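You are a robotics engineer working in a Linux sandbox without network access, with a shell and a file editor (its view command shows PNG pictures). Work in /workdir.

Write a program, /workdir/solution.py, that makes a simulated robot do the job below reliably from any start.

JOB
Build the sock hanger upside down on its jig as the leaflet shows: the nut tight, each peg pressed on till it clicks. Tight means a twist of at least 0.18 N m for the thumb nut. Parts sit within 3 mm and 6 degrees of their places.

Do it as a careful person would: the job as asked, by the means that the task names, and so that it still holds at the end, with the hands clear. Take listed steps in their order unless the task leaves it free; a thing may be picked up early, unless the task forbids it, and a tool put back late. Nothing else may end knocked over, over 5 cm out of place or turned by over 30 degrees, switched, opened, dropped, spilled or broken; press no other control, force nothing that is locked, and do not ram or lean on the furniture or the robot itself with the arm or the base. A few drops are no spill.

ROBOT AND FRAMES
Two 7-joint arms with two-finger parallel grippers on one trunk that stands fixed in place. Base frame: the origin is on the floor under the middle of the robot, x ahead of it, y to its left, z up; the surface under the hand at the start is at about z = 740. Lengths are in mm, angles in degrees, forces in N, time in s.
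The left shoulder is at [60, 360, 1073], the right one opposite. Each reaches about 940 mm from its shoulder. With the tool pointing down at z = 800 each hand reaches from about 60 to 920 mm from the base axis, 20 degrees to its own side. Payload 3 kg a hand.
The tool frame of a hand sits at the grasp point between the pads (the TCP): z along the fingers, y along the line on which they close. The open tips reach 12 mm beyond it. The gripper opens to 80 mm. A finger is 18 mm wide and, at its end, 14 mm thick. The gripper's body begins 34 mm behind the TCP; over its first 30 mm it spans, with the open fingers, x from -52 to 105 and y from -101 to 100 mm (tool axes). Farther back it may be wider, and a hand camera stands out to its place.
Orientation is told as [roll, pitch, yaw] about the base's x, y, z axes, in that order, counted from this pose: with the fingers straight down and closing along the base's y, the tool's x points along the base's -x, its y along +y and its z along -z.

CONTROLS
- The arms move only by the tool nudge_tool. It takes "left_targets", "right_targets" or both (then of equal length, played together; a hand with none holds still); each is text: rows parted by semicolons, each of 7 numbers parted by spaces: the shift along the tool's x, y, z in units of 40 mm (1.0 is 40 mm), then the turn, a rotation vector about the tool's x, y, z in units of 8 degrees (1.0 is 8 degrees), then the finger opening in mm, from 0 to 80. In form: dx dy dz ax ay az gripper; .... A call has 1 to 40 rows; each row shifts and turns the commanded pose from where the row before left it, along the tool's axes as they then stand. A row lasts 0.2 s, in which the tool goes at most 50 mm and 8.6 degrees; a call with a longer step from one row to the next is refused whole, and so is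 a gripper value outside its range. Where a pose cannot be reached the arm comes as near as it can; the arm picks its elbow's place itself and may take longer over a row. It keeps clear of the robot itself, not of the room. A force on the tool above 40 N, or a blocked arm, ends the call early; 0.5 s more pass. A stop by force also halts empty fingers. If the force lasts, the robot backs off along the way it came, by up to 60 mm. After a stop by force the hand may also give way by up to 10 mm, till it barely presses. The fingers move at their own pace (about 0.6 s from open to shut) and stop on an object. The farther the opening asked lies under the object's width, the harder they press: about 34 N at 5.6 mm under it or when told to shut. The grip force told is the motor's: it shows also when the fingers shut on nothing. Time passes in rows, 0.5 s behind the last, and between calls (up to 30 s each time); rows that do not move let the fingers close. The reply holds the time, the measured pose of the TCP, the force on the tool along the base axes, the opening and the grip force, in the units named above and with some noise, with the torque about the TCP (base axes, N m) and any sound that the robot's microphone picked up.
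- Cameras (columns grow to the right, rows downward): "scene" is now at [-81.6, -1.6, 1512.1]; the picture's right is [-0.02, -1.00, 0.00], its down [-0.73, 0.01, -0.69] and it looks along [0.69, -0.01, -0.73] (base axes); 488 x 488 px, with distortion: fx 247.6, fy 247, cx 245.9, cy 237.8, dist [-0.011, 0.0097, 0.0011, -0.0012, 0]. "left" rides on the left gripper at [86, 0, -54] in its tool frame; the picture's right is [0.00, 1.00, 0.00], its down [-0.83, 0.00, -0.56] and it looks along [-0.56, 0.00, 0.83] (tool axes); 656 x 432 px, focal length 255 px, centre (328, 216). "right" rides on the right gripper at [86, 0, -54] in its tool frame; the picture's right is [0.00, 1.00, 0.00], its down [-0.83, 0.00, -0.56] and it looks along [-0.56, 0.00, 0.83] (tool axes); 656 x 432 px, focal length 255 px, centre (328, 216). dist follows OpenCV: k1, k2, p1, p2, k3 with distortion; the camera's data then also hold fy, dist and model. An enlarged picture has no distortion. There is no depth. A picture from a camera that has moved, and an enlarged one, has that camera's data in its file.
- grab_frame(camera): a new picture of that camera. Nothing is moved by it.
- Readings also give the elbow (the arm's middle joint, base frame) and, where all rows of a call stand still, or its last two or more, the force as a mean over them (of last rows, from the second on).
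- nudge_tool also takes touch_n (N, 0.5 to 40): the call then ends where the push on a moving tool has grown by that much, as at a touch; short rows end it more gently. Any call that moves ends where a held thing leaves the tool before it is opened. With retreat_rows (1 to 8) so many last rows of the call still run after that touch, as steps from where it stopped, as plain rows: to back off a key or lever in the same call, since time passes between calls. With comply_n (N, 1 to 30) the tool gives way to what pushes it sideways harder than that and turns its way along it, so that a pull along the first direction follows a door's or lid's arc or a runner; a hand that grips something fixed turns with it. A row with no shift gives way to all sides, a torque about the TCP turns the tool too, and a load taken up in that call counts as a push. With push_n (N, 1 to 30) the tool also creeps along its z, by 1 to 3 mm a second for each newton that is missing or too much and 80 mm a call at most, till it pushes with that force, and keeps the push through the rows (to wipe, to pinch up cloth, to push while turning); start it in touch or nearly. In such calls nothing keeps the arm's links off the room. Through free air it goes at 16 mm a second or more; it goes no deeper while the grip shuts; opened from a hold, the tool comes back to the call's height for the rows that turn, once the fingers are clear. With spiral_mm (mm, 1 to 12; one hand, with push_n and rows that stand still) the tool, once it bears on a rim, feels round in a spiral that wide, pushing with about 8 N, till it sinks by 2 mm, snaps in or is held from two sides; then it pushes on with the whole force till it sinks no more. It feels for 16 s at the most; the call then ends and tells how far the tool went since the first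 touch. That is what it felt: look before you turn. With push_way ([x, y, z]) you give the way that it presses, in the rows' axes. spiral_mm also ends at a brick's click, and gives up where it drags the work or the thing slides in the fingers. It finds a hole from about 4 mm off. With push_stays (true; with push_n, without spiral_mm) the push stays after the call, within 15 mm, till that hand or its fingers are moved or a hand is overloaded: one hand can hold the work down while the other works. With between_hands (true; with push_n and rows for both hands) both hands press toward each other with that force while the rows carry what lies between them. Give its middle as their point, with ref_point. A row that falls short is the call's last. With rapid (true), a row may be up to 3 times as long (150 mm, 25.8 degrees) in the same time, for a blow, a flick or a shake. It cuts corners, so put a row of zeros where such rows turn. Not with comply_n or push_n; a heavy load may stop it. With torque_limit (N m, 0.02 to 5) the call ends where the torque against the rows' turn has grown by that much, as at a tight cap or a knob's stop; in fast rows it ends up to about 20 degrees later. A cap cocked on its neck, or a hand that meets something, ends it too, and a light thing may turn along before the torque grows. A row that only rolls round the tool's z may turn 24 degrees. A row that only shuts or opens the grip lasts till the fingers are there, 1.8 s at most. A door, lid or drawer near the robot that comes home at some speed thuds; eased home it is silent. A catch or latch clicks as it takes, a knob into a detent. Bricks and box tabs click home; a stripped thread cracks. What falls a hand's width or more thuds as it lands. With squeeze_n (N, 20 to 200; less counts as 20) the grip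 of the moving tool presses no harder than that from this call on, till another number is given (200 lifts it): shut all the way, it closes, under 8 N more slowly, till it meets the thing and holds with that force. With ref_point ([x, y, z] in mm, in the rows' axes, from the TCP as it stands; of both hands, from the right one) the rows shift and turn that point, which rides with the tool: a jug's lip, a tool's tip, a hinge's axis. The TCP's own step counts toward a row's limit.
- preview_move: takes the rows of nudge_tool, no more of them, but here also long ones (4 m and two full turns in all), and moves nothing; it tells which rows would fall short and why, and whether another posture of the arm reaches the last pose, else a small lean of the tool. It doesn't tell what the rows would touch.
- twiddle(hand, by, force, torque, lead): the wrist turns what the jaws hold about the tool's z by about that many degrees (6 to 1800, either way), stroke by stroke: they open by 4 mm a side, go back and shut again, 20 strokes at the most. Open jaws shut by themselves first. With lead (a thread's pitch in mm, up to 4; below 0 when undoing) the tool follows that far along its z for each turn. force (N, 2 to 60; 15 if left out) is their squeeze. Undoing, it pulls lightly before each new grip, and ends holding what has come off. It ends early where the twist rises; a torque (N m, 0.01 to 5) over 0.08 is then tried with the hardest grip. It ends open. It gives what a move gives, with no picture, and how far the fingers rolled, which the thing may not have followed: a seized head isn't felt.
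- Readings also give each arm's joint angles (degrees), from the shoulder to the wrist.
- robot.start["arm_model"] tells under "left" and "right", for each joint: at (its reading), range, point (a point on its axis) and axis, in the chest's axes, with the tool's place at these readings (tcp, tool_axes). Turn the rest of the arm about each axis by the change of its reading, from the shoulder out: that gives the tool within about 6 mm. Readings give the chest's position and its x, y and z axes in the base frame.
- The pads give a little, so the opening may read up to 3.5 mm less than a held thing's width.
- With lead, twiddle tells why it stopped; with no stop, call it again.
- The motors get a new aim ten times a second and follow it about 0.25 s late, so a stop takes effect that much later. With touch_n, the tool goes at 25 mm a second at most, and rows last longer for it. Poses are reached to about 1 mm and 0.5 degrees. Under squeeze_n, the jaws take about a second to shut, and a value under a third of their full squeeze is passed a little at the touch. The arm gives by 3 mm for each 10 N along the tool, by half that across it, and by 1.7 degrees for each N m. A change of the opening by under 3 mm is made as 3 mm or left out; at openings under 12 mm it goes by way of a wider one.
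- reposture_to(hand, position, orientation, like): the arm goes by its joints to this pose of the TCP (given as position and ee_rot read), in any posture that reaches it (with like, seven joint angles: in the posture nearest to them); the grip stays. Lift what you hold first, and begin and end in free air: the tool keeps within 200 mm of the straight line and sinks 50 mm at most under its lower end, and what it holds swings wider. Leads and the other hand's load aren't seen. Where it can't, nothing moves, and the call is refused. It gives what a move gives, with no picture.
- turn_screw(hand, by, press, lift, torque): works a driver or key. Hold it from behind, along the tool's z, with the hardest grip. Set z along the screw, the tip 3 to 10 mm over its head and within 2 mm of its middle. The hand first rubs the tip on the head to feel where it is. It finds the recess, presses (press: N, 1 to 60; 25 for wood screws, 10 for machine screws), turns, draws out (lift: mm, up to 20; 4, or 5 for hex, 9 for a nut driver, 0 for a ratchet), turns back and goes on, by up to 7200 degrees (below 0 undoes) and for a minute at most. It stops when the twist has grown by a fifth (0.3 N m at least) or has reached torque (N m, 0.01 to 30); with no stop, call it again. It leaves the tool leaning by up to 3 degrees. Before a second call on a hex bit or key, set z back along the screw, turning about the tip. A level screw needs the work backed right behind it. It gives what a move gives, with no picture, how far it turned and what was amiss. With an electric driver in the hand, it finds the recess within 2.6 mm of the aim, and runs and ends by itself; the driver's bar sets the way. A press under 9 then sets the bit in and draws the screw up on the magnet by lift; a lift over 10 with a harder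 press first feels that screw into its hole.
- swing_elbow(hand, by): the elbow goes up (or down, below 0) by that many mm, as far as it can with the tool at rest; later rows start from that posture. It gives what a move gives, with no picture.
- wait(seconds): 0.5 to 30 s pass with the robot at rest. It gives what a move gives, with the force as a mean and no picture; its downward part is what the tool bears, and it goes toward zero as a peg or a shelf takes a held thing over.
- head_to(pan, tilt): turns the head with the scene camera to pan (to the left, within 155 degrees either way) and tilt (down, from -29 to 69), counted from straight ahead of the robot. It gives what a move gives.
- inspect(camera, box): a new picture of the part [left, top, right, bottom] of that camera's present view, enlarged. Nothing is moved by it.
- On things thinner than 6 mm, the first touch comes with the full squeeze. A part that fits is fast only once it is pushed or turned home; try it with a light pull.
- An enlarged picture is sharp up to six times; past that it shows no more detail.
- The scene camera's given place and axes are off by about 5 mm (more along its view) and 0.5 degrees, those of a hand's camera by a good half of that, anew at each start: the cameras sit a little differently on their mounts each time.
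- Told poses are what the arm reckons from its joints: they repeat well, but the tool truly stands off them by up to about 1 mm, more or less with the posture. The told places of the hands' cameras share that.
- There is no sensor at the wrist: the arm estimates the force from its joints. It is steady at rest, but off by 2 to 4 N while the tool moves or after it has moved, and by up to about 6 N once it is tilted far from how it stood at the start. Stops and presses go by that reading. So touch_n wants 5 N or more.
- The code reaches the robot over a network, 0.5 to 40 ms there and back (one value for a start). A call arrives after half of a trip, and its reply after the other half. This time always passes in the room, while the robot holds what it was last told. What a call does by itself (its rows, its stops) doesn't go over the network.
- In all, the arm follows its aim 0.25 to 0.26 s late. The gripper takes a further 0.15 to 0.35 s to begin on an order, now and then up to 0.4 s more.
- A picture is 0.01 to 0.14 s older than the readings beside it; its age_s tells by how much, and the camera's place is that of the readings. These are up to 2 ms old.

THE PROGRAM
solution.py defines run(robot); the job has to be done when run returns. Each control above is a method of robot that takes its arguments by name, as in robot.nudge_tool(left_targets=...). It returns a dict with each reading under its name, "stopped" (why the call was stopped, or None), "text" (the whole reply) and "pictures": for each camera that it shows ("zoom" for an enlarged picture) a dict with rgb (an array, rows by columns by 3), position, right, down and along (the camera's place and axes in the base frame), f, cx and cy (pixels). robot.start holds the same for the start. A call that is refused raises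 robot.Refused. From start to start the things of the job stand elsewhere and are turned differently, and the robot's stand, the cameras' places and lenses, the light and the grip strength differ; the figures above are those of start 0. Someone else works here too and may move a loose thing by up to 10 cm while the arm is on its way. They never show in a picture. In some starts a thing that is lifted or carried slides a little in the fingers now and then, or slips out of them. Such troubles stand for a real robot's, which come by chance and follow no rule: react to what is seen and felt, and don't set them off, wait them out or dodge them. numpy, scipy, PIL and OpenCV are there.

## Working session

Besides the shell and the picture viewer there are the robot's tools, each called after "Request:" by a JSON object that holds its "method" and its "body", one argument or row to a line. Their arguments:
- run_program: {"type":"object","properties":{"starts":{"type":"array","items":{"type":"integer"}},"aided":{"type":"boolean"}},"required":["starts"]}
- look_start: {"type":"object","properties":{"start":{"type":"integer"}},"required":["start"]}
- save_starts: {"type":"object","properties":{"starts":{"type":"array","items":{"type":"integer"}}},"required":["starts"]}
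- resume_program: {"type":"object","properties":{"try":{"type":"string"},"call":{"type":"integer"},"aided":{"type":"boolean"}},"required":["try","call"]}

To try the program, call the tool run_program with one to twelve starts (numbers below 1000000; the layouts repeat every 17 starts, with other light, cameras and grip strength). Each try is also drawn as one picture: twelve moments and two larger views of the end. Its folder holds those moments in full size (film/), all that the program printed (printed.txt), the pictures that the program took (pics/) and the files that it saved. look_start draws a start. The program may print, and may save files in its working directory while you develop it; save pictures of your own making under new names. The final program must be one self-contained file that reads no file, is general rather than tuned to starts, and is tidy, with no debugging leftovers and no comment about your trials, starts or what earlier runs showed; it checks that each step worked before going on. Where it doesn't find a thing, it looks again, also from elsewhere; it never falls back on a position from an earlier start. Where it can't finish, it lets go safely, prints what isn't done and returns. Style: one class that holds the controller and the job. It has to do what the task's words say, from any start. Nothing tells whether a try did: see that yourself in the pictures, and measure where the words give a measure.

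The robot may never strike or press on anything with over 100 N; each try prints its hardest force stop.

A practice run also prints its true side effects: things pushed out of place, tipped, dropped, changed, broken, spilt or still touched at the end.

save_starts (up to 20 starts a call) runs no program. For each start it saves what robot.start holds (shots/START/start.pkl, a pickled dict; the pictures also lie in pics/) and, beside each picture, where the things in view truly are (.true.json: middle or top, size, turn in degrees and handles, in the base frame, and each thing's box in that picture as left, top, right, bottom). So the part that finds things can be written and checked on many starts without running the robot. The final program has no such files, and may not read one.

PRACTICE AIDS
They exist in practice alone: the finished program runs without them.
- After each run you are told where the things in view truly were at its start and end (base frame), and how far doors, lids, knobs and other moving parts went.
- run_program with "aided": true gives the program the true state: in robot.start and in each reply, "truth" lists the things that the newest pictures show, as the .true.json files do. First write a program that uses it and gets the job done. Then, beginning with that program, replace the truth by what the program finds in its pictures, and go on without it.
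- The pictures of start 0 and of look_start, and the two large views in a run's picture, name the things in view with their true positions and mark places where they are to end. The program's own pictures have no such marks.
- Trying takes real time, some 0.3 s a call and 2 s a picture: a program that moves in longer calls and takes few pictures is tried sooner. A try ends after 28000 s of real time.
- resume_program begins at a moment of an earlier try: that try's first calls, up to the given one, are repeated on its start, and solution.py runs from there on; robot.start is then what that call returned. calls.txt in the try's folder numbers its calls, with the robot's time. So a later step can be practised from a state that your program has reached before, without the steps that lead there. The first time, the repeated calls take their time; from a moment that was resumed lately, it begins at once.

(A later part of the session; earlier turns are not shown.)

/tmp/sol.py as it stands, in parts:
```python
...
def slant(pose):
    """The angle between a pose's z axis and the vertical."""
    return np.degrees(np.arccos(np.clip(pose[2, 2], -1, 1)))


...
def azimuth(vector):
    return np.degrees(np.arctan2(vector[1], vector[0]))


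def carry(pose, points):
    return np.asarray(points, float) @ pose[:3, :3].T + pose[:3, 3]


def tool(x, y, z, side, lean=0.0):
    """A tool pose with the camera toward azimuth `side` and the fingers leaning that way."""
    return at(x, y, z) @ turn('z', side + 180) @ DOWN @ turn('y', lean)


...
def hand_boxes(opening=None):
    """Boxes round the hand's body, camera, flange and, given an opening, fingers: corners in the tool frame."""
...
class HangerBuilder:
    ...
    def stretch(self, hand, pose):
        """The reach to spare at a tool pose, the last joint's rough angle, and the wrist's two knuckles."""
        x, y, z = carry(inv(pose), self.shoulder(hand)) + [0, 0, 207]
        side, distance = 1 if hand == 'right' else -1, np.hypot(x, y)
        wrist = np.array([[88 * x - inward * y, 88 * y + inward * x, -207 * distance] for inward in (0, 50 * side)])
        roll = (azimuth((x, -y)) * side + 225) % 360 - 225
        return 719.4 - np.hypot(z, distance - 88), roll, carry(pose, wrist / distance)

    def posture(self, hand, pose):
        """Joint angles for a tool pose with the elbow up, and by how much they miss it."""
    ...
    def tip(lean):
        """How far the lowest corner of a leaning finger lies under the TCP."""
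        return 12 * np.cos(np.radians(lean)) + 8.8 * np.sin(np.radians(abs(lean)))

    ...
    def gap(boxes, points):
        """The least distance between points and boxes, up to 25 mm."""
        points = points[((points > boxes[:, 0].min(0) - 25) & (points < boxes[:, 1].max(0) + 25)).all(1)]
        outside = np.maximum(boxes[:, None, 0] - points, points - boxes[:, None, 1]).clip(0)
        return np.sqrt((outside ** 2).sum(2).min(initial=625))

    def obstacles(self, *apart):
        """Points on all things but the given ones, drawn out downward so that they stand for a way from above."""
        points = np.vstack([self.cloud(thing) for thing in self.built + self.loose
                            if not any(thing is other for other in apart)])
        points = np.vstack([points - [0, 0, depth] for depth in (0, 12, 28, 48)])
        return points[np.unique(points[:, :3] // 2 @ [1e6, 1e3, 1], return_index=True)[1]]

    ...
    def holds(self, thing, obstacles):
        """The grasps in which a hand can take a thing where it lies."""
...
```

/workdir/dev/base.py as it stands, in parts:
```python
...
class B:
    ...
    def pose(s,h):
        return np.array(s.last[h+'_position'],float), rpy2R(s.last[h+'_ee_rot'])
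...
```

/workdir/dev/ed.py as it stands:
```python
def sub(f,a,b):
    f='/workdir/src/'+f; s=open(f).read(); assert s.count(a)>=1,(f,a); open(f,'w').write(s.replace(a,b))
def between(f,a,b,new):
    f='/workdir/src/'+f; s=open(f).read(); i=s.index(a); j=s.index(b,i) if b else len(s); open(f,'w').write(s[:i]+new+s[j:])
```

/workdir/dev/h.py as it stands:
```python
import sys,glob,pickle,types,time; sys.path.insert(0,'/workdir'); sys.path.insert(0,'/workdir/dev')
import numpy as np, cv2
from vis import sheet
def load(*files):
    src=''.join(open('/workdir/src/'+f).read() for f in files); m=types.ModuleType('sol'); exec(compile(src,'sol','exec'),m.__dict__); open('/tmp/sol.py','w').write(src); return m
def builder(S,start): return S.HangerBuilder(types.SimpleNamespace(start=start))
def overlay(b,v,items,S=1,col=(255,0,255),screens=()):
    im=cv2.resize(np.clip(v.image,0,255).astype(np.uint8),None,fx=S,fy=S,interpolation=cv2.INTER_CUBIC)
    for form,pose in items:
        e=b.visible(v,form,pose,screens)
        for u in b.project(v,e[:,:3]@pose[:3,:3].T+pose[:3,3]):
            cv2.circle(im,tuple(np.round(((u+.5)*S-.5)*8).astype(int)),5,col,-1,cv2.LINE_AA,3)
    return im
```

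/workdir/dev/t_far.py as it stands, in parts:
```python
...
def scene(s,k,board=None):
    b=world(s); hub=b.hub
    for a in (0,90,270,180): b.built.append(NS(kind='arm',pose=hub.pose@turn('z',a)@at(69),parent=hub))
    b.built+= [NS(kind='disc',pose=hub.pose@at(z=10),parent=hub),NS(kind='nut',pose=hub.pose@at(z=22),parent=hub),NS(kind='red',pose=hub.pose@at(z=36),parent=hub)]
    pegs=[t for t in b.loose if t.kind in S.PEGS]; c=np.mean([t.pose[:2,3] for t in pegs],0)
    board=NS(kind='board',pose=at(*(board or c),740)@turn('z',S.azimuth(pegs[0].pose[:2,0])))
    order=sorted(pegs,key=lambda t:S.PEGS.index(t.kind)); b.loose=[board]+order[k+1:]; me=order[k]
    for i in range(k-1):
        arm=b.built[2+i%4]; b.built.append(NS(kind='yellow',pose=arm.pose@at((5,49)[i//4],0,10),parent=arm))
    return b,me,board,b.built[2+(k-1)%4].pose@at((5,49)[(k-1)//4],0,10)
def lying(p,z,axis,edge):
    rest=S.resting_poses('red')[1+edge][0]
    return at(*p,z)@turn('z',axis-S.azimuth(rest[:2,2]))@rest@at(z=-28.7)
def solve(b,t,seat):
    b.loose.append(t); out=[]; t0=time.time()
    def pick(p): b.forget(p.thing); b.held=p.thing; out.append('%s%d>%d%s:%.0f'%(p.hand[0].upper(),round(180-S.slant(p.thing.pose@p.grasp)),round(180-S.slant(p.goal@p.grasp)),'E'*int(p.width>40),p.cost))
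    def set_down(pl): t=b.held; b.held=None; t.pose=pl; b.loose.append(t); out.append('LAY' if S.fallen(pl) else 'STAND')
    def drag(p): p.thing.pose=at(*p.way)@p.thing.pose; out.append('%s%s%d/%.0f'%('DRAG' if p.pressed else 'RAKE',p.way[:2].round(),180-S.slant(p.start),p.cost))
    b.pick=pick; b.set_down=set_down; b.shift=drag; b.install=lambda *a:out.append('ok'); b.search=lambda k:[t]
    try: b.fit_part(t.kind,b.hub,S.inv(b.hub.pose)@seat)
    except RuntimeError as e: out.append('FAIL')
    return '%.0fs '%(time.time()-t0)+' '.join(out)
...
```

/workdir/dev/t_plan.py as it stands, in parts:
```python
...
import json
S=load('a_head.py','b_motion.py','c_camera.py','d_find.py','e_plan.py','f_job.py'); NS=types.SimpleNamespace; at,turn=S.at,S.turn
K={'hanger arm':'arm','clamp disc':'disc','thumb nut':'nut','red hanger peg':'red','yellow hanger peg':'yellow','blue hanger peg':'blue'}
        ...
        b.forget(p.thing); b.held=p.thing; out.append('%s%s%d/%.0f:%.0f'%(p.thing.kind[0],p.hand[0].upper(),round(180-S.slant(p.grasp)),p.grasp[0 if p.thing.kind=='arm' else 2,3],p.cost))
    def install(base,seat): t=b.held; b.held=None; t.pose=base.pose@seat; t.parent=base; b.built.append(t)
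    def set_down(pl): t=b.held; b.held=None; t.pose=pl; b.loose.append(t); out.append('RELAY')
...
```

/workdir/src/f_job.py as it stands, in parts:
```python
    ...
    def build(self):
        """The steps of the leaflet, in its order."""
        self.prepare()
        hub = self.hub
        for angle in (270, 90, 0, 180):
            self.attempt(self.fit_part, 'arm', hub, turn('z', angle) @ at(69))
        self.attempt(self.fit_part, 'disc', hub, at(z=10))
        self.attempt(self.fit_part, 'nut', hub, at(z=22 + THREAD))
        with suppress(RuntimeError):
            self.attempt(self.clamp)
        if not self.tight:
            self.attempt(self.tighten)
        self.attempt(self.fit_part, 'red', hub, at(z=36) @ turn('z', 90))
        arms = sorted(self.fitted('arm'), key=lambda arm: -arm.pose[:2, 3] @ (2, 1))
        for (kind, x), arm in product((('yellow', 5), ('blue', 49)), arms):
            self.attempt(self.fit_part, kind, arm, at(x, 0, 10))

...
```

```bash
cd /workdir/runs; sed 's/ q \[.*//' 043_start3113/trace.txt | grep -A9 "DRAG" | sed -n '12,30p' | cut -c1-150; grep -h -A8 "DRAG" 0[23]*/trace.txt | grep -E "DRAG|survey" | cut -c1-130 | head -12; cd ../dev; cat > /tmp/dbg3.py <<'EOF'
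import sys; sys.path.insert(0,'/workdir/dev')
from t_far import *
for p in ((918,-178),(929,-205)):
    b,me,board,seat=scene(2,8,(696,-275)); t=NS(kind='blue',pose=lying(p,740,-70,0)); O=b.obstacles(t)
    H=b.holds(t,O); print(p,[(h.hand[0],round(h.cost,1),round(h.width),round(180-S.slant(t.pose@h.grasp)),round(b.posture(h.hand,t.pose@h.grasp)[1],1)) for h in H], solve(b,t,seat))
    for lean in (25,30,35,40,44,48,51):
        x,y,z=S.carry(t.pose,(0,0,28.7)); g=S.tool(x,y,z-3.8+b.tip(lean),20,lean); sp,roll,w=b.stretch('right',g)
        print('  ',lean,'spare %.0f roll %.0f'%(sp,roll),'gap %.1f wrist %.1f low %.1f'%(b.gap(S.hand_boxes(64),S.carry(S.inv(g),O)),S.norm(O-w[:,None],axis=2).min()-72,S.carry(g,b.hand_corners)[:,2].min()-740), b.posture('right',g)[1].round(1))
EOF
OMP_NUM_THREADS=1 python3 /tmp/dbg3.py
```

```text
[148] DRAG left [877.0, 123.1, 765.2][176.7, -0.0, 34.3] [ 0. 70.  0.] 3.5
[227] DRAG left [876.8, 122.6, 765.2][176.7, -0.0, 34.3] [ 0. 70.  0.] 3.9
[196] DRAG left [901.6, 147.3, 765.1][172.6, -0.0, 51.1] [ 0. 70.  0.] 3.3
[222] DRAG left [787.4, 106.3, 763.7][86.3, -102.9, 42.1] [ 0. 70.  0.] 4.0
[238] DRAG left [787.4, 106.3, 763.7][86.3, -102.9, 42.1] [ 0. 70.  0.] 4.0
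[252] DRAG left [834.6, 130.4, 764.8][0.0, 170.0, -0.0] [35. 61.  0.] 4.9
[152] DRAG left [795.3, 131.3, 763.7][86.3, -102.9, 42.1] [-61.  35.   0.] 2.4
[158] DRAG left [698.4, -100.4, 765.5][-145.2, -52.8, -58.7] [-61. -35.   0.] 2.8
[208] DRAG right [817.2, -198.3, 764.7][-114.8, -80.4, -56.0] [ 35. -61.   0.] 2.3
[306] DRAG right [741.2, -177.6, 766.1][-169.3, -14.8, -50.1] [-70.   0.   0.] 3.6
[321] DRAG right [745.7, -175.3, 770.5][-157.9, -27.8, -63.8] [-70.   0.   0.] 2.7
[337] DRAG right [744.6, -169.3, 765.5][-157.9, -27.8, -63.8] [-70.   0.   0.] 3.5
(918, -178) [] 6s DRAG[ -0. -70.]38/8 R30>30E:6 LAY R25>65:2 STAND R0>0:1 ok
   25 spare 176 roll -211 gap 18.3 wrist 144.1 low 60.1 0.0
   30 spare 184 roll -214 gap 18.6 wrist 139.8 low 54.4 0.0
   35 spare 189 roll -218 gap 19.0 wrist 135.6 low 48.5 0.0
   40 spare 194 roll -223 gap 19.2 wrist 131.5 low 42.3 0.0
   44 spare 196 roll 132 gap 19.3 wrist 128.7 low 37.3 0.0
   48 spare 197 roll 127 gap 19.4 wrist 124.7 low 32.3 0.0
   51 spare 197 roll 122 gap 19.3 wrist 121.7 low 28.5 0.0
(929, -205) [] 3s FAIL
   25 spare -16 roll -193 gap 25.0 wrist -11.0 low 37.9 15.2
   30 spare -7 roll -194 gap 25.0 wrist -11.6 low 32.2 7.3
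   35 spare -1 roll -196 gap 17.2 wrist -8.8 low 26.3 1.0
   40 spare 4 roll -198 gap 10.8 wrist -4.9 low 20.1 0.0
   44 spare 6 roll -200 gap 7.2 wrist -2.7 low 15.1 0.0
   48 spare 7 roll -204 gap 2.8 wrist -1.5 low 10.1 0.0
   51 spare 7 roll -207 gap 1.2 wrist -2.6 low 6.3 0.0
```

```bash
cd /workdir/dev; export OMP_NUM_THREADS=1; python3 t_plan.py 0 2 5 6 8 14 16 | sed 's/a[LR].* n[LR][^ ]*//' > /tmp/old.txt
cat > /tmp/e9.py <<'EOF'
import sys; sys.path.insert(0, '/workdir/dev')
from ed import *
sub('f_job.py', "key=lambda arm: -arm.pose[:2, 3] @ (2, 1))", "key=lambda arm: (azimuth(arm.seat[:2, 3]) + 45) % 360)")
sub('f_job.py', '''"""The steps of the leaflet, in its order."""''', '''"""The steps of the leaflet, in its order; the arm beside the peg board gets its pegs last, which leaves room."""''')
EOF
python3 /tmp/e9.py; sed -i 's/for a in (0,90,270,180)/for a in (0,90,180,270)/' t_far.py; sed -i 's/t.parent=base; b.built/t.parent=base; t.seat=seat; b.built/' t_plan.py
(python3 t_plan.py 0 1 2 3 4 5 6 7 8 > /tmp/n1.txt & python3 t_plan.py 9 10 11 12 13 14 15 16 > /tmp/n2.txt; wait); cat /tmp/old.txt; echo; cat /tmp/n1.txt /tmp/n2.txt | sed 's/a[LR].* n[LR][^ ]*//; s#/5[27]##g'; python3 t_far.py two
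```

```text
2 0 holds 5s DRAG[ -0. -70.]28/7 R30>30E:6 LAY R25>65:2 STAND R0>0:1 ok
5 10 holds 3s R15>15E:4 LAY R25>65:3 STAND R6>0:1 okTraceback (most recent call last):
  File "/workdir/dev/t_plan.py", line 24, in <module>
    try: b.build()
         ~~~~~~~^^
  File "sol", line 1360, in build
  File "/workdir/dev/t_plan.py", line 23, in <lambda>
    b.clamp=lambda:setattr(b.built[-1],'pose',b.hub.pose@at(z=22)); b.attempt=lambda f,*a:f(*a)
                                                                                          ~^^^^
  File "sol", line 1319, in tighten
  File "sol", line 1287, in over_nut
  File "sol", line 297, in travel
  File "sol", line 309, in swing
  File "sol", line 264, in move
AttributeError: 'types.SimpleNamespace' object has no attribute 'nudge_tool'
Traceback (most recent call last):
  File "/workdir/dev/t_plan.py", line 24, in <module>
    try: b.build()
         ~~~~~~~^^
  File "sol", line 1360, in build
  File "/workdir/dev/t_plan.py", line 23, in <lambda>
    b.clamp=lambda:setattr(b.built[-1],'pose',b.hub.pose@at(z=22)); b.attempt=lambda f,*a:f(*a)
                                                                                          ~^^^^
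  File "sol", line 1319, in tighten
  File "sol", line 1287, in over_nut
  File "sol", line 297, in travel
  File "sol", line 309, in swing
  File "sol", line 264, in move
AttributeError: 'types.SimpleNamespace' object has no attribute 'nudge_tool'
Traceback (most recent call last):
  File "/workdir/dev/t_plan.py", line 24, in <module>
    try: b.build()
         ~~~~~~~^^
  File "sol", line 1360, in build
  File "/workdir/dev/t_plan.py", line 23, in <lambda>
    b.clamp=lambda:setattr(b.built[-1],'pose',b.hub.pose@at(z=22)); b.attempt=lambda f,*a:f(*a)
                                                                                          ~^^^^
  File "sol", line 1319, in tighten
  File "sol", line 1287, in over_nut
  File "sol", line 297, in travel
  File "sol", line 309, in swing
  File "sol", line 264, in move
AttributeError: 'types.SimpleNamespace' object has no attribute 'nudge_tool'
```

```bash
cd /workdir/dev; export OMP_NUM_THREADS=1; sed -i 's/b.shift=drag$/b.shift=drag; b.tight=True/' t_plan.py
(python3 t_plan.py 0 1 2 3 4 5 6 7 8 > /tmp/n1.txt & python3 t_plan.py 9 10 11 12 13 14 15 16 > /tmp/n2.txt; wait); cat /tmp/n1.txt /tmp/n2.txt | sed 's/a[LR].* n[LR][^ ]*//; s#/5[27]##g'; cat > /tmp/dbg3.py <<'EOF'
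import sys; sys.path.insert(0,'/workdir/dev')
from t_far import *
for p in ((917,-170),(929,-205)):
    b,me,board,seat=scene(2,8,(696,-275)); t=NS(kind='blue',pose=lying(p,740,-70,0)); O=b.obstacles(t); print(p)
    for side,lean in ((20,30),(20,35),(20,40),(20,48),(5,40),(5,45),(-5,45)):
        x,y,z=S.carry(t.pose,(0,0,28.7)); g=S.tool(x,y,z-3.8+b.tip(lean),side,lean); sp,roll,w=b.stretch('right',g); d=S.norm(O-w[:,None],axis=2)
        print('  ',side,lean,'spare %.0f roll %.0f'%(sp,roll),'gap %.1f wrist %.1f'%(b.gap(S.hand_boxes(64),S.carry(S.inv(g),O)),d.min()-72),O[d.min(0).argmin()].round(),w[d.min(1).argmin()].round())
EOF
python3 /tmp/dbg3.py
```

```text
0 8s  rR0:4 yR19:8 yR15:8 yR0:3 yR0:4 bR40:6 bR40:7 bR0:2 bR0:1
1 9s  rR0:4 yR19:8 yR15:8 yR0:3 yR0:4 bR40:6 bR33:6 bR0:2 bR0:1
2 10s  rR0:4 yR19:8 yR15:8 yR0:3 yR0:3 bR40:6 bR33:6 bR0:2 bR0:2
3 18s  rR0:4 yR19:8 yR15:8 yR0:3 yR0:4 bR40:6 bR33:7 bR0:2 bR0:1
4 9s  rR0:4 yR19:8 yR15:8 yR0:3 yR0:3 bR40:6 bR33:6 bR0:2 bR0:1
5 20s  rR0:4 yR19:8 yR15:8 yR0:3 yR0:4 bR40:6 bR33:6 bR0:2 bR0:1
6 8s  rR0:4 yR19:8 yR15:8 yR0:4 yR0:4 bR40:6 bR40:8 bR0:2 bR0:3
7 37s  rR0:4 yR19:8 yR15:8 yR0:3 yR0:4 bR40:6 bR33:6 bR0:2 bR0:1
8 11s  rR0:4 yR19:8 yL0:4 yR0:3 yR0:3 bR40:6 bL0:2 bR0:1 bR0:1
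9 35s  rR0:4 yR19:8 yR15:8 yR0:4 yR0:4 bR40:6 bR33:6 bR0:2 bR0:1
10 9s  rR0:4 yR19:8 yR15:8 yR0:4 yR0:4 bR40:6 bR33:7 bR0:2 bR0:2
11 10s  rR0:4 yR19:8 yR15:8 yR0:3 yR0:4 bR40:6 bR33:6 bR0:2 bR0:1
12 9s  rR0:4 yR19:8 yR15:8 yR0:4 yR0:4 bR40:6 bR33:6 bR0:2 bR0:1
13 21s  rR0:4 yR19:8 yR15:8 yR0:3 yR0:4 bR40:6 bR33:6 bR0:2 bR0:1
14 8s  rR0:4 yR19:8 yR15:8 yR0:4 yR26:7 bR40:6 bR33:6 bR0:2 bR8:2
15 10s  rR0:4 yR19:8 yR15:8 yR0:3 yR0:3 bR40:6 bR33:6 bR0:2 bR8:2
16 10s  rR0:4 yR19:8 yR15:8 yR0:3 yR0:4 bR40:6 bR33:6 bR0:2 bR0:1
(917, -170)
   20 30 spare -2 roll -191 gap 16.8 wrist 5.9 [769. -99. 881.] [ 735. -166.  898.]
   20 35 spare 4 roll -192 gap 11.2 wrist 2.8 [ 767. -150.  826.] [ 724. -168.  884.]
   20 40 spare 9 roll -194 gap 5.3 wrist -1.6 [ 767. -150.  826.] [ 715. -169.  869.]
   20 48 spare 11 roll -198 gap 0.0 wrist -3.5 [ 767. -150.  826.] [ 704. -168.  845.]
   5 40 spare 9 roll -166 gap 3.9 wrist -5.3 [ 767. -150.  826.] [ 708. -161.  853.]
   5 45 spare 11 roll -164 gap 0.0 wrist -2.3 [ 767. -150.  825.] [ 700. -166.  834.]
   -5 45 spare 10 roll -144 gap 1.0 wrist -2.8 [ 767. -150.  825.] [ 699. -162.  833.]
(929, -205)
   20 30 spare -7 roll -194 gap 25.0 wrist 17.9 [ 767. -150.  826.] [ 748. -196.  900.]
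   20 35 spare -1 roll -196 gap 25.0 wrist 10.7 [ 767. -150.  826.] [ 738. -198.  886.]
   20 40 spare 4 roll -198 gap 14.8 wrist 5.1 [ 767. -150.  826.] [ 729. -198.  872.]
   20 48 spare 7 roll -204 gap 2.8 wrist -0.9 [ 767. -150.  825.] [ 719. -195.  851.]
   5 40 spare 4 roll -171 gap 25.0 wrist -5.0 [ 767. -150.  825.] [ 721. -188.  855.]
   5 45 spare 7 roll -169 gap 15.3 wrist -2.7 [ 767. -150.  825.] [ 713. -192.  836.]
   -5 45 spare 6 roll -149 gap 12.0 wrist -4.0 [ 767. -150.  825.] [ 712. -189.  832.]
```

```bash
cd /workdir/src; ls -la; cat mk.sh; wc -l *.py; cat t_exp.py; ls /workdir; ls /workdir/dev
```

```text
total 112
drwxr-xr-x 2 agent agent  4096 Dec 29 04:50 .
drwxr-xr-x 9 agent agent  4096 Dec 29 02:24 ..
-rw-r--r-- 1 agent agent  8004 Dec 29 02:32 a_head.py
-rw-r--r-- 1 agent agent  7308 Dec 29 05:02 b_motion.py
-rw-r--r-- 1 agent agent 10340 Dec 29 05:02 c_camera.py
-rw-r--r-- 1 agent agent 13396 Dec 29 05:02 d_find.py
-rw-r--r-- 1 agent agent 12825 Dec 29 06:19 e_plan.py
-rw-r--r-- 1 agent agent 24345 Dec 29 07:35 f_job.py
-rwxr-xr-x 1 agent agent   247 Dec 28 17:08 mk.sh
-rw-r--r-- 1 agent agent   835 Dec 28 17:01 t_collect.py
-rw-r--r-- 1 agent agent  4945 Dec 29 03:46 t_dev.py
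-rw-r--r-- 1 agent agent   891 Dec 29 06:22 t_exp.py
#!/bin/sh
cd /workdir/src; cat a_head.py b_motion.py c_camera.py d_find.py e_plan.py f_job.py > /workdir/solution.py
[ "$1" = final ] || cat t_dev.py >> /workdir/solution.py
python3 -m py_compile /workdir/solution.py && wc -l /workdir/solution.py
  174 a_head.py
  154 b_motion.py
  169 c_camera.py
  228 d_find.py
  202 e_plan.py
  460 f_job.py
   16 t_collect.py
   93 t_dev.py
   17 t_exp.py
 1513 total

RESUME = ('041_start3113', 0)


def job(b, note):
    NS = SimpleNamespace; b.parked = set(HANDS); b.tight = True
    for h in HANDS: b.calibrate(h)
    b.jig = NS(kind='jig', pose=at(775.2, -20.4, 740), parent=None); hub = b.hub = NS(kind='hub', pose=at(775.2, -20.4, 816), parent=None, seat=np.eye(4))
    b.home = hub.pose.copy(); b.built = [b.jig, hub]
    def add(kind, base, seat): b.built.append(NS(kind=kind, pose=base.pose @ seat, parent=base, seat=seat)); return b.built[-1]
    arms = [add('arm', hub, turn('z', a) @ at(69)) for a in (0, 90, 270, 180)]
    add('disc', hub, at(z=10)); add('nut', hub, at(z=22)); add('red', hub, at(z=36) @ turn('z', 90))
    for a in arms: add('yellow', a, at(5, 0, 10))
    for a in arms[:3]: add('blue', a, at(49, 0, 10))
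    b.survey(740, -250)
    try: b.attempt(b.fit_part, 'blue', arms[3], at(49, 0, 10))
    finally: b.attempt(b.withdraw)
__pycache__
dev
pics
runs
shots
solution.py
src
start0
base.py
base2.py
dbg.py
ed.py
h.py
kin.py
logsheet.py
mont.py
ov.py
rp.py
sol_023.py
sol_035.py
sol_038.py
sol_final1.py
t_cal.py
t_cal2.py
t_dbg.py
t_far.py
t_find.py
t_hold.py
t_lie.py
t_plan.py
t_rad.py
t_rob.py
t_z.py
tr.py
vis.py
yaw.py
yw.py
```

```bash
cd /workdir/src; cat a_head.py b_motion.py
```

```text
"""Builds the sock hanger upside down on its jig, in the order of the leaflet.

Parts are found by their colours and measured by fitting their edges in the hand cameras'
pictures. Poses are 4 x 4 matrices in the base frame; lengths are in mm, angles in degrees.
"""
from contextlib import suppress
from itertools import product
from types import SimpleNamespace

import cv2
import numpy as np
from numpy.linalg import inv, norm
from scipy.ndimage import gaussian_filter1d
from scipy.optimize import least_squares
from scipy.spatial import ConvexHull, cKDTree
from scipy.spatial.transform import Rotation

TABLE = 740.0
NEAR_EDGE = 585.0  # nothing is slid closer to the robot than this
HANDS = ('left', 'right')
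PEGS = ('red', 'yellow', 'blue')
COLOURS = {'jig': 'wood', 'board': 'wood', 'hub': 'white', 'arm': 'teal', 'disc': 'white', 'nut': 'black',
           'red': 'red', 'yellow': 'yellow', 'blue': 'blue'}
ENTRY = {'arm': 9.0, 'disc': 35.5, 'nut': 15.5, 'red': 9.5, 'yellow': 8.0, 'blue': 8.0}  # from first touch to seat
THREAD, PITCH, TORQUE = 8.0, 1.25, 0.28
PLAY = 1.5  # how far the hub can turn in its slot; the nut winds it clockwise to that stop
SPLAY = 0.17  # how far a pressing hand gives outward for each mm of push
PROBES = ((0, 0), (0, 0.7), (0, -0.7), (0.8, 0), (-0.8, 0), (0.8, 1.2), (0.8, -1.2), (-0.8, 1.2), (-0.8, -1.2))
DOWN = np.diag([-1.0, 1.0, -1.0, 1.0])


def at(x=0.0, y=0.0, z=0.0):
    pose = np.eye(4)
    pose[:3, 3] = x, y, z
    return pose


def offset(step):
    """The pose for a shift and a rotation vector, six numbers in all."""
    pose = at(*step[:3])
    pose[:3, :3] = cv2.Rodrigues(np.radians(np.array(step[3:], float)))[0]
    return pose


def turn(axis, angle):
    return offset([0, 0, 0] + [angle * (axis == name) for name in 'xyz'])


def spin(pose):
    return Rotation.from_matrix(pose[:3, :3]).as_rotvec(degrees=True)


def slant(pose):
    """The angle between a pose's z axis and the vertical."""
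    return np.degrees(np.arccos(np.clip(pose[2, 2], -1, 1)))


def fallen(pose):
    return slant(pose) > 45


def azimuth(vector):
    return np.degrees(np.arctan2(vector[1], vector[0]))


def carry(pose, points):
    return np.asarray(points, float) @ pose[:3, :3].T + pose[:3, 3]


def tool(x, y, z, side, lean=0.0):
    """A tool pose with the camera toward azimuth `side` and the fingers leaning that way."""
    return at(x, y, z) @ turn('z', side + 180) @ DOWN @ turn('y', lean)


def block(x0, x1, y0, y1, z0, z1):
    return np.array([[x, y, z] for x in (x0, x1) for y in (y0, y1) for z in (z0, z1)], float)


def lathe(*profile, x=0.0, y=0.0, sides=24):
    """Rings round a vertical axis, one for each (radius, height)."""
    a = np.arange(sides) * 2 * np.pi / sides
    return np.vstack([np.c_[x + r * np.cos(a), y + r * np.sin(a), np.full(sides, z)] for r, z in profile])


def shape(solids=(), holes=(), lines=(), bumps=(), pitch=1.2):
    """Convex solids with samples along their edges; bumps are points that count only as obstacles.

    A sample holds its place, the edge's direction, the normals of the two faces that meet
    there, and whether the edge is sharp; a blunt edge shows only on the outline.
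    """
    edges, planes, up = [], [], np.array([0.0, 0.0, 1.0])
    for solid in solids:
        hull = ConvexHull(solid)
        normals = hull.equations[:, :3]
        planes.append(np.unique(hull.equations.round(5), axis=0))
        for i, (corners, neighbours) in enumerate(zip(hull.simplices, hull.neighbors)):
            for k, j in enumerate(neighbours):
                flatness = normals[i] @ normals[j]
                if j > i and flatness < 0.99999:
                    edges.append((*solid[np.delete(corners, k)], normals[i], normals[j], flatness < 0.85))
    edges += [(a, b, up, up, True) for rim in holes for a, b in zip(rim, np.roll(rim, 1, 0))]
    edges += [(np.array(a), np.array(b), normal, normal, True) for a, b, normal in lines]
    samples = []
    for a, b, *faces in edges:
        count = max(1, round(norm(b - a) / pitch))
        samples += [np.hstack([a + (b - a) * (i + 0.5) / count, (b - a) / norm(b - a), *faces]) for i in range(count)]
    samples = np.array(samples)
    box = np.array([samples[:, :3].min(0), samples[:, :3].max(0)])
    return SimpleNamespace(solids=list(solids), planes=planes, edges=samples, box=box, middle=box.mean(0),
                           points=np.vstack([samples[::2, :3], *bumps]))


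def hanger_shapes():
    """Every thing of the job in its own frame: z up as built, the origin under its middle."""
    quarters = [turn('z', angle) for angle in (0, 90, 180, 270)]
    wedge = np.array([[x, y, z] for x, y in ((8.65, 8.65), (26.8, 8.65), (20, 20), (8.65, 26.8)) for z in (0, 7.1)])
    pin = lathe((3, 0), (3, 8), (2, 9), x=19, sides=12)
    bolt = lathe((4, 8.5), (4, 44), (2.8, 45.5))
    peg_body = np.array([[sx * half, sy * 5.9, z] for half, z in ((9.05, 12), (4.5, 55.7), (1, 57.4))
                         for sx in (-1, 1) for sy in (-1, 1)])
    peg = shape([lathe((6.5, 0), (6.5, 12)), peg_body])
    return {
        'jig': shape([block(-130, 130, -22, 22, 0, 8), block(-22, 22, -130, 130, 0, 8), block(-15, 15, -22, 22, 8, 72)]
                     + [carry(q, block(62, 126, -9, 9, 8, 75.5)) for q in quarters], pitch=3),
        'hub': shape([lathe((29, -3.5), (29, 0)), lathe((6.5, 0), (6.5, 8.5)), bolt]
                     + [carry(q, solid) for q in quarters for solid in (wedge, pin)]),
        'board': shape([block(-80, 80, -42, 42, 0, 10)], pitch=3,
                       bumps=[lathe((2, 18), x=x, y=y, sides=4) for x in range(-60, 61, 30) for y in (-22, 22)]),
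        'arm': shape([block(-61, 61, -8, 8, 0, 10)]
                     + [lathe((2.45, 10), (2.45, 17.3), (1.8, 18), x=x, sides=12) for x in (5, 49)],
                     [lathe((3.55, 10), x=-50)]),
        'disc': shape([lathe((27, 0), (27, 4), sides=48), lathe((10, 4), (10, 12))], [lathe((4.8, 12))]),
        'nut': shape([lathe((14.9, 0), (14.9, 12), sides=36)], [lathe((4.4, 12))]),
        **{colour: peg for colour in PEGS},
    }


def resting_poses(kind):
    """How a thing can lie on a level top, each with the turn after which it looks the same."""
    if kind in PEGS:
        return [(np.eye(4), 180), (at(z=6.5) @ turn('x', 90), 360), (at(z=10.25) @ turn('y', 96), 360)]
    return {
        'jig': [(np.eye(4), 90)],
        'board': [(np.eye(4), 180)],
        'arm': [(np.eye(4), 360), (at(z=8) @ turn('x', 90), 360), (at(z=8) @ turn('x', -90), 360)],
        'disc': [(np.eye(4), 1), (at(z=12) @ turn('x', 180), 1)],
        'nut': [(np.eye(4), 1), (at(z=14.9) @ turn('x', 90), 180)],
    }[kind]


def propped_poses(form):
    """How a peg can lie when one of its ends is propped up."""
    turns = [turn('x', tilt) @ turn('z', roll) for tilt in (18, 36, 60, 80, 100, 120) for roll in range(0, 180, 36)]
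    return [(at(z=2 - carry(pose, form.points)[:, 2].min()) @ pose, 360) for pose in turns]


def askew(thing):
    """Whether a thing lies in none of the ways in which it rests on a level top."""
    return all(norm(abs(thing.pose[2, :3]) - abs(rest[2, :3])) > 0.12 for rest, _ in resting_poses(thing.kind))


def hand_boxes(opening=None):
    """Boxes round the hand's body, camera, flange and, given an opening, fingers: corners in the tool frame."""
    boxes = [((-20, -100, -50), (20, 100, -34)), ((-32, -100, -127), (32, 100, -50)),
             ((-52, -16, -84), (-30, 16, -47)), ((70, -14, -72), (104, 14, -38)),
             ((20, -14, -100), (80, 14, -62)), ((-46, -46, -260), (46, 46, -100)),
             ((-34, -80, -155), (34, 80, -100)), ((-24, -97, -148), (24, 97, -100))]
    fingers = (8.8, 0, 14.4, -6, 8), (5.5, 0, 14.4, 8, 12), (10, 5, 23, -18, -6), (11, 10, 34, -34, -18)
    for x, near, far, z0, z1 in fingers if opening else ():
        near, far = near + opening / 2, far + opening / 2
        boxes += [((-x, near, z0), (x, far, z1)), ((-x, -far, z0), (x, -near, z1))]
    return np.array(boxes, float)


class HangerBuilder:
    """Controls the two arms and their cameras, and does the job with them."""

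    def __init__(self, robot):
        self.robot = robot
        self.state = robot.start
        self.arms = robot.start['arm_model']
        self.chest = np.array(robot.start['chest position'], float)
        self.shapes = hanger_shapes()
        self.hand_corners = self.corners(hand_boxes())
        self.opening = {hand: 80.0 for hand in HANDS}
        self.lens = {hand: robot.start['pictures'][hand] for hand in HANDS}
        self.mount = {hand: inv(self.tcp(hand)) @ self.camera_pose(self.lens[hand]) for hand in HANDS}
        self.parked = set()
        self.loose = []
        self.built = []
        self.jig = self.hub = self.home = self.held = None
        self.pressing = {}
        self.shifts = []
        self.clicked = self.tight = False

    # ---- kinematics

    def tcp(self, hand):
        pose = at(*self.state[hand + '_position'])
        pose[:3, :3] = Rotation.from_euler('xyz', self.state[hand + '_ee_rot'], degrees=True).as_matrix()
        return pose @ DOWN

    def shoulder(self, hand):
        return self.chest + self.arms[hand]['point'][0]

    def bearing(self, hand, point):
        return azimuth(np.array(point[:2]) - self.shoulder(hand)[:2])

    def forward(self, hand, angles):
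        arm, pose = self.arms[hand], at(*self.chest)
        for axis, point, zero, angle in zip(arm['axis'], arm['point'], arm['at'], angles):
            joint = offset([0, 0, 0, *np.array(axis) / norm(axis) * (angle - zero)])
            joint[:3, 3] = point - joint[:3, :3] @ point
            pose = pose @ joint
        end = at(*arm['tcp'])
        end[:3, :3] = Rotation.from_matrix(np.array(arm['tool_axes']).T).as_matrix()
        return pose @ end

    def stretch(self, hand, pose):
        """The reach to spare at a tool pose, the last joint's rough angle, and the wrist's two knuckles."""
        x, y, z = carry(inv(pose), self.shoulder(hand)) + [0, 0, 207]
        side, distance = 1 if hand == 'right' else -1, np.hypot(x, y)
        wrist = np.array([[88 * x - inward * y, 88 * y + inward * x, -207 * distance] for inward in (0, 50 * side)])
        roll = (azimuth((x, -y)) * side + 225) % 360 - 225
        return 719.4 - np.hypot(z, distance - 88), roll, carry(pose, wrist / distance)

    def posture(self, hand, pose):
        """Joint angles for a tool pose with the elbow up, and by how much they miss it."""
        limits = np.array(self.arms[hand]['range'], float) + [4, -4]
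        limits[3, 0] = 30
        heading = self.bearing(hand, pose[:3, 3]) * (1 if hand == 'right' else -1)
        guess = np.clip([heading, 45, 0, 80, 0, 55, self.stretch(hand, pose)[1]], limits[:, 0] + 1, limits[:, 1] - 1)

        def error(angles):
            miss = inv(pose) @ self.forward(hand, angles)
            return np.r_[miss[:3, 3], 300 * cv2.Rodrigues(miss[:3, :3])[0].ravel(), 0.003 * angles[2]]

        result = least_squares(error, guess, bounds=limits.T, max_nfev=60)
        return result.x, norm(result.fun[:6])

    def within_reach(self, hand, pose):
        """The pose, drawn toward the shoulder as far as the arm's length asks."""
        back = -turn('z', self.bearing(hand, pose[:3, 3]))[:3, 0]
        for _ in range(200):
            if self.stretch(hand, pose)[0] > 4:
                break
            pose = at(*2 * back) @ pose
        return pose

    # ---- motion

    def move(self, hand, *poses, pace=45.0, rest=0, **options):
        """Take the tool along straight lines through the poses; tell whether a touch ended the move."""
        here, steps = self.pressing.pop(hand, self.tcp(hand)) if poses else None, []
        for pose in poses:
            leg = inv(here) @ pose
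            count = int(max(norm(leg[:3, 3]) / pace, norm(spin(leg)) / 8.2)) + 1
            for i in range(count):
                axes = offset([0, 0, 0, *spin(leg) * i / count])[:3, :3]
                steps.append([*axes.T @ leg[:3, 3] / count / 40, *spin(leg) / count / 8])
            here = pose
        rows = [' '.join('%.5f' % value for value in [*step, self.opening[hand]]) for step in steps + [[0] * 6] * rest]
        for first in range(0, len(rows), 40):
            self.state = self.robot.nudge_tool(**{hand + '_targets': ';'.join(rows[first:first + 40])}, **options)
            self.clicked |= any(sound in str(self.state.get('heard')) for sound in ('snap', 'click'))
            stop = self.state['stopped'] or ''
            if self.held and ('left the tool' in stop or self.state[hand + '_grip_width'] < self.held.width - 5):
                kind, self.held = self.held.kind, None
                raise RuntimeError('the %s slipped out of the fingers' % self.title(kind))
            if any('out of reach' in key for key in self.state):
                raise RuntimeError('the %s arm fell short of a pose' % hand)
            if stop and not options:
                raise RuntimeError('the %s arm was stopped: %s' % (hand, stop))
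            if stop:
                return True
        if options and poses:
            self.pressing[hand] = poses[-1]
        return False

    def grip(self, hand, opening):
        self.opening[hand] = opening
        self.move(hand, rest=1)
        return self.state[hand + '_grip_width']

    def safe(self, hand, pose):
        """The pose, raised till the hand and its load pass over all that stands on the table."""
        points = self.corners(hand_boxes(80))
        if self.held:
            points = np.vstack([points, carry(self.held.in_hand, np.vstack(self.shapes[self.held.kind].solids))])
        top = max([TABLE + 121] + [self.cloud(thing)[:, 2].max() for thing in self.built + self.loose])
        return self.within_reach(hand, at(z=max(0, top + 22 - carry(pose, points)[:, 2].min())) @ pose)

    def travel(self, hand, goal, opening=None):
        """Bring a hand to a pose over the table, with the other one out of the way."""
        self.park(*set(HANDS) - {hand})
        self.parked.discard(hand)
        self.swing(hand, goal, opening)

    def swing(self, hand, goal, opening):
        """Go up, across on a path that suits the joints, and down to the goal."""
        start, end = self.safe(hand, self.tcp(hand)), self.safe(hand, goal)
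        if start[2, 3] > self.tcp(hand)[2, 3] + 1:
            self.move(hand, start)
        if opening is not None:
            self.opening[hand] = opening
        first, last = np.array(self.state[hand + '_joint angles']), self.posture(hand, end)[0]
        count = int(np.abs(last - first).max() / 7) + 2
        path = [self.safe(hand, self.forward(hand, first + (last - first) * i / count)) for i in range(1, count)]
        self.move(hand, *path, end)
        self.move(hand, goal, pace=30, rest=2)

    def park(self, *hands):
        for hand in hands:
            if hand not in self.parked:
                self.swing(hand, tool(430, 430 if hand == 'left' else -430, 1050, 180), 80)
                self.parked.add(hand)

    @staticmethod
    def corners(boxes):
        return np.vstack([block(*box.T.ravel()) for box in boxes])

    def cloud(self, thing):
        return carry(thing.pose, self.shapes[thing.kind].points)

    @staticmethod
    def title(kind):
        return kind + ' peg' if kind in PEGS else kind
```

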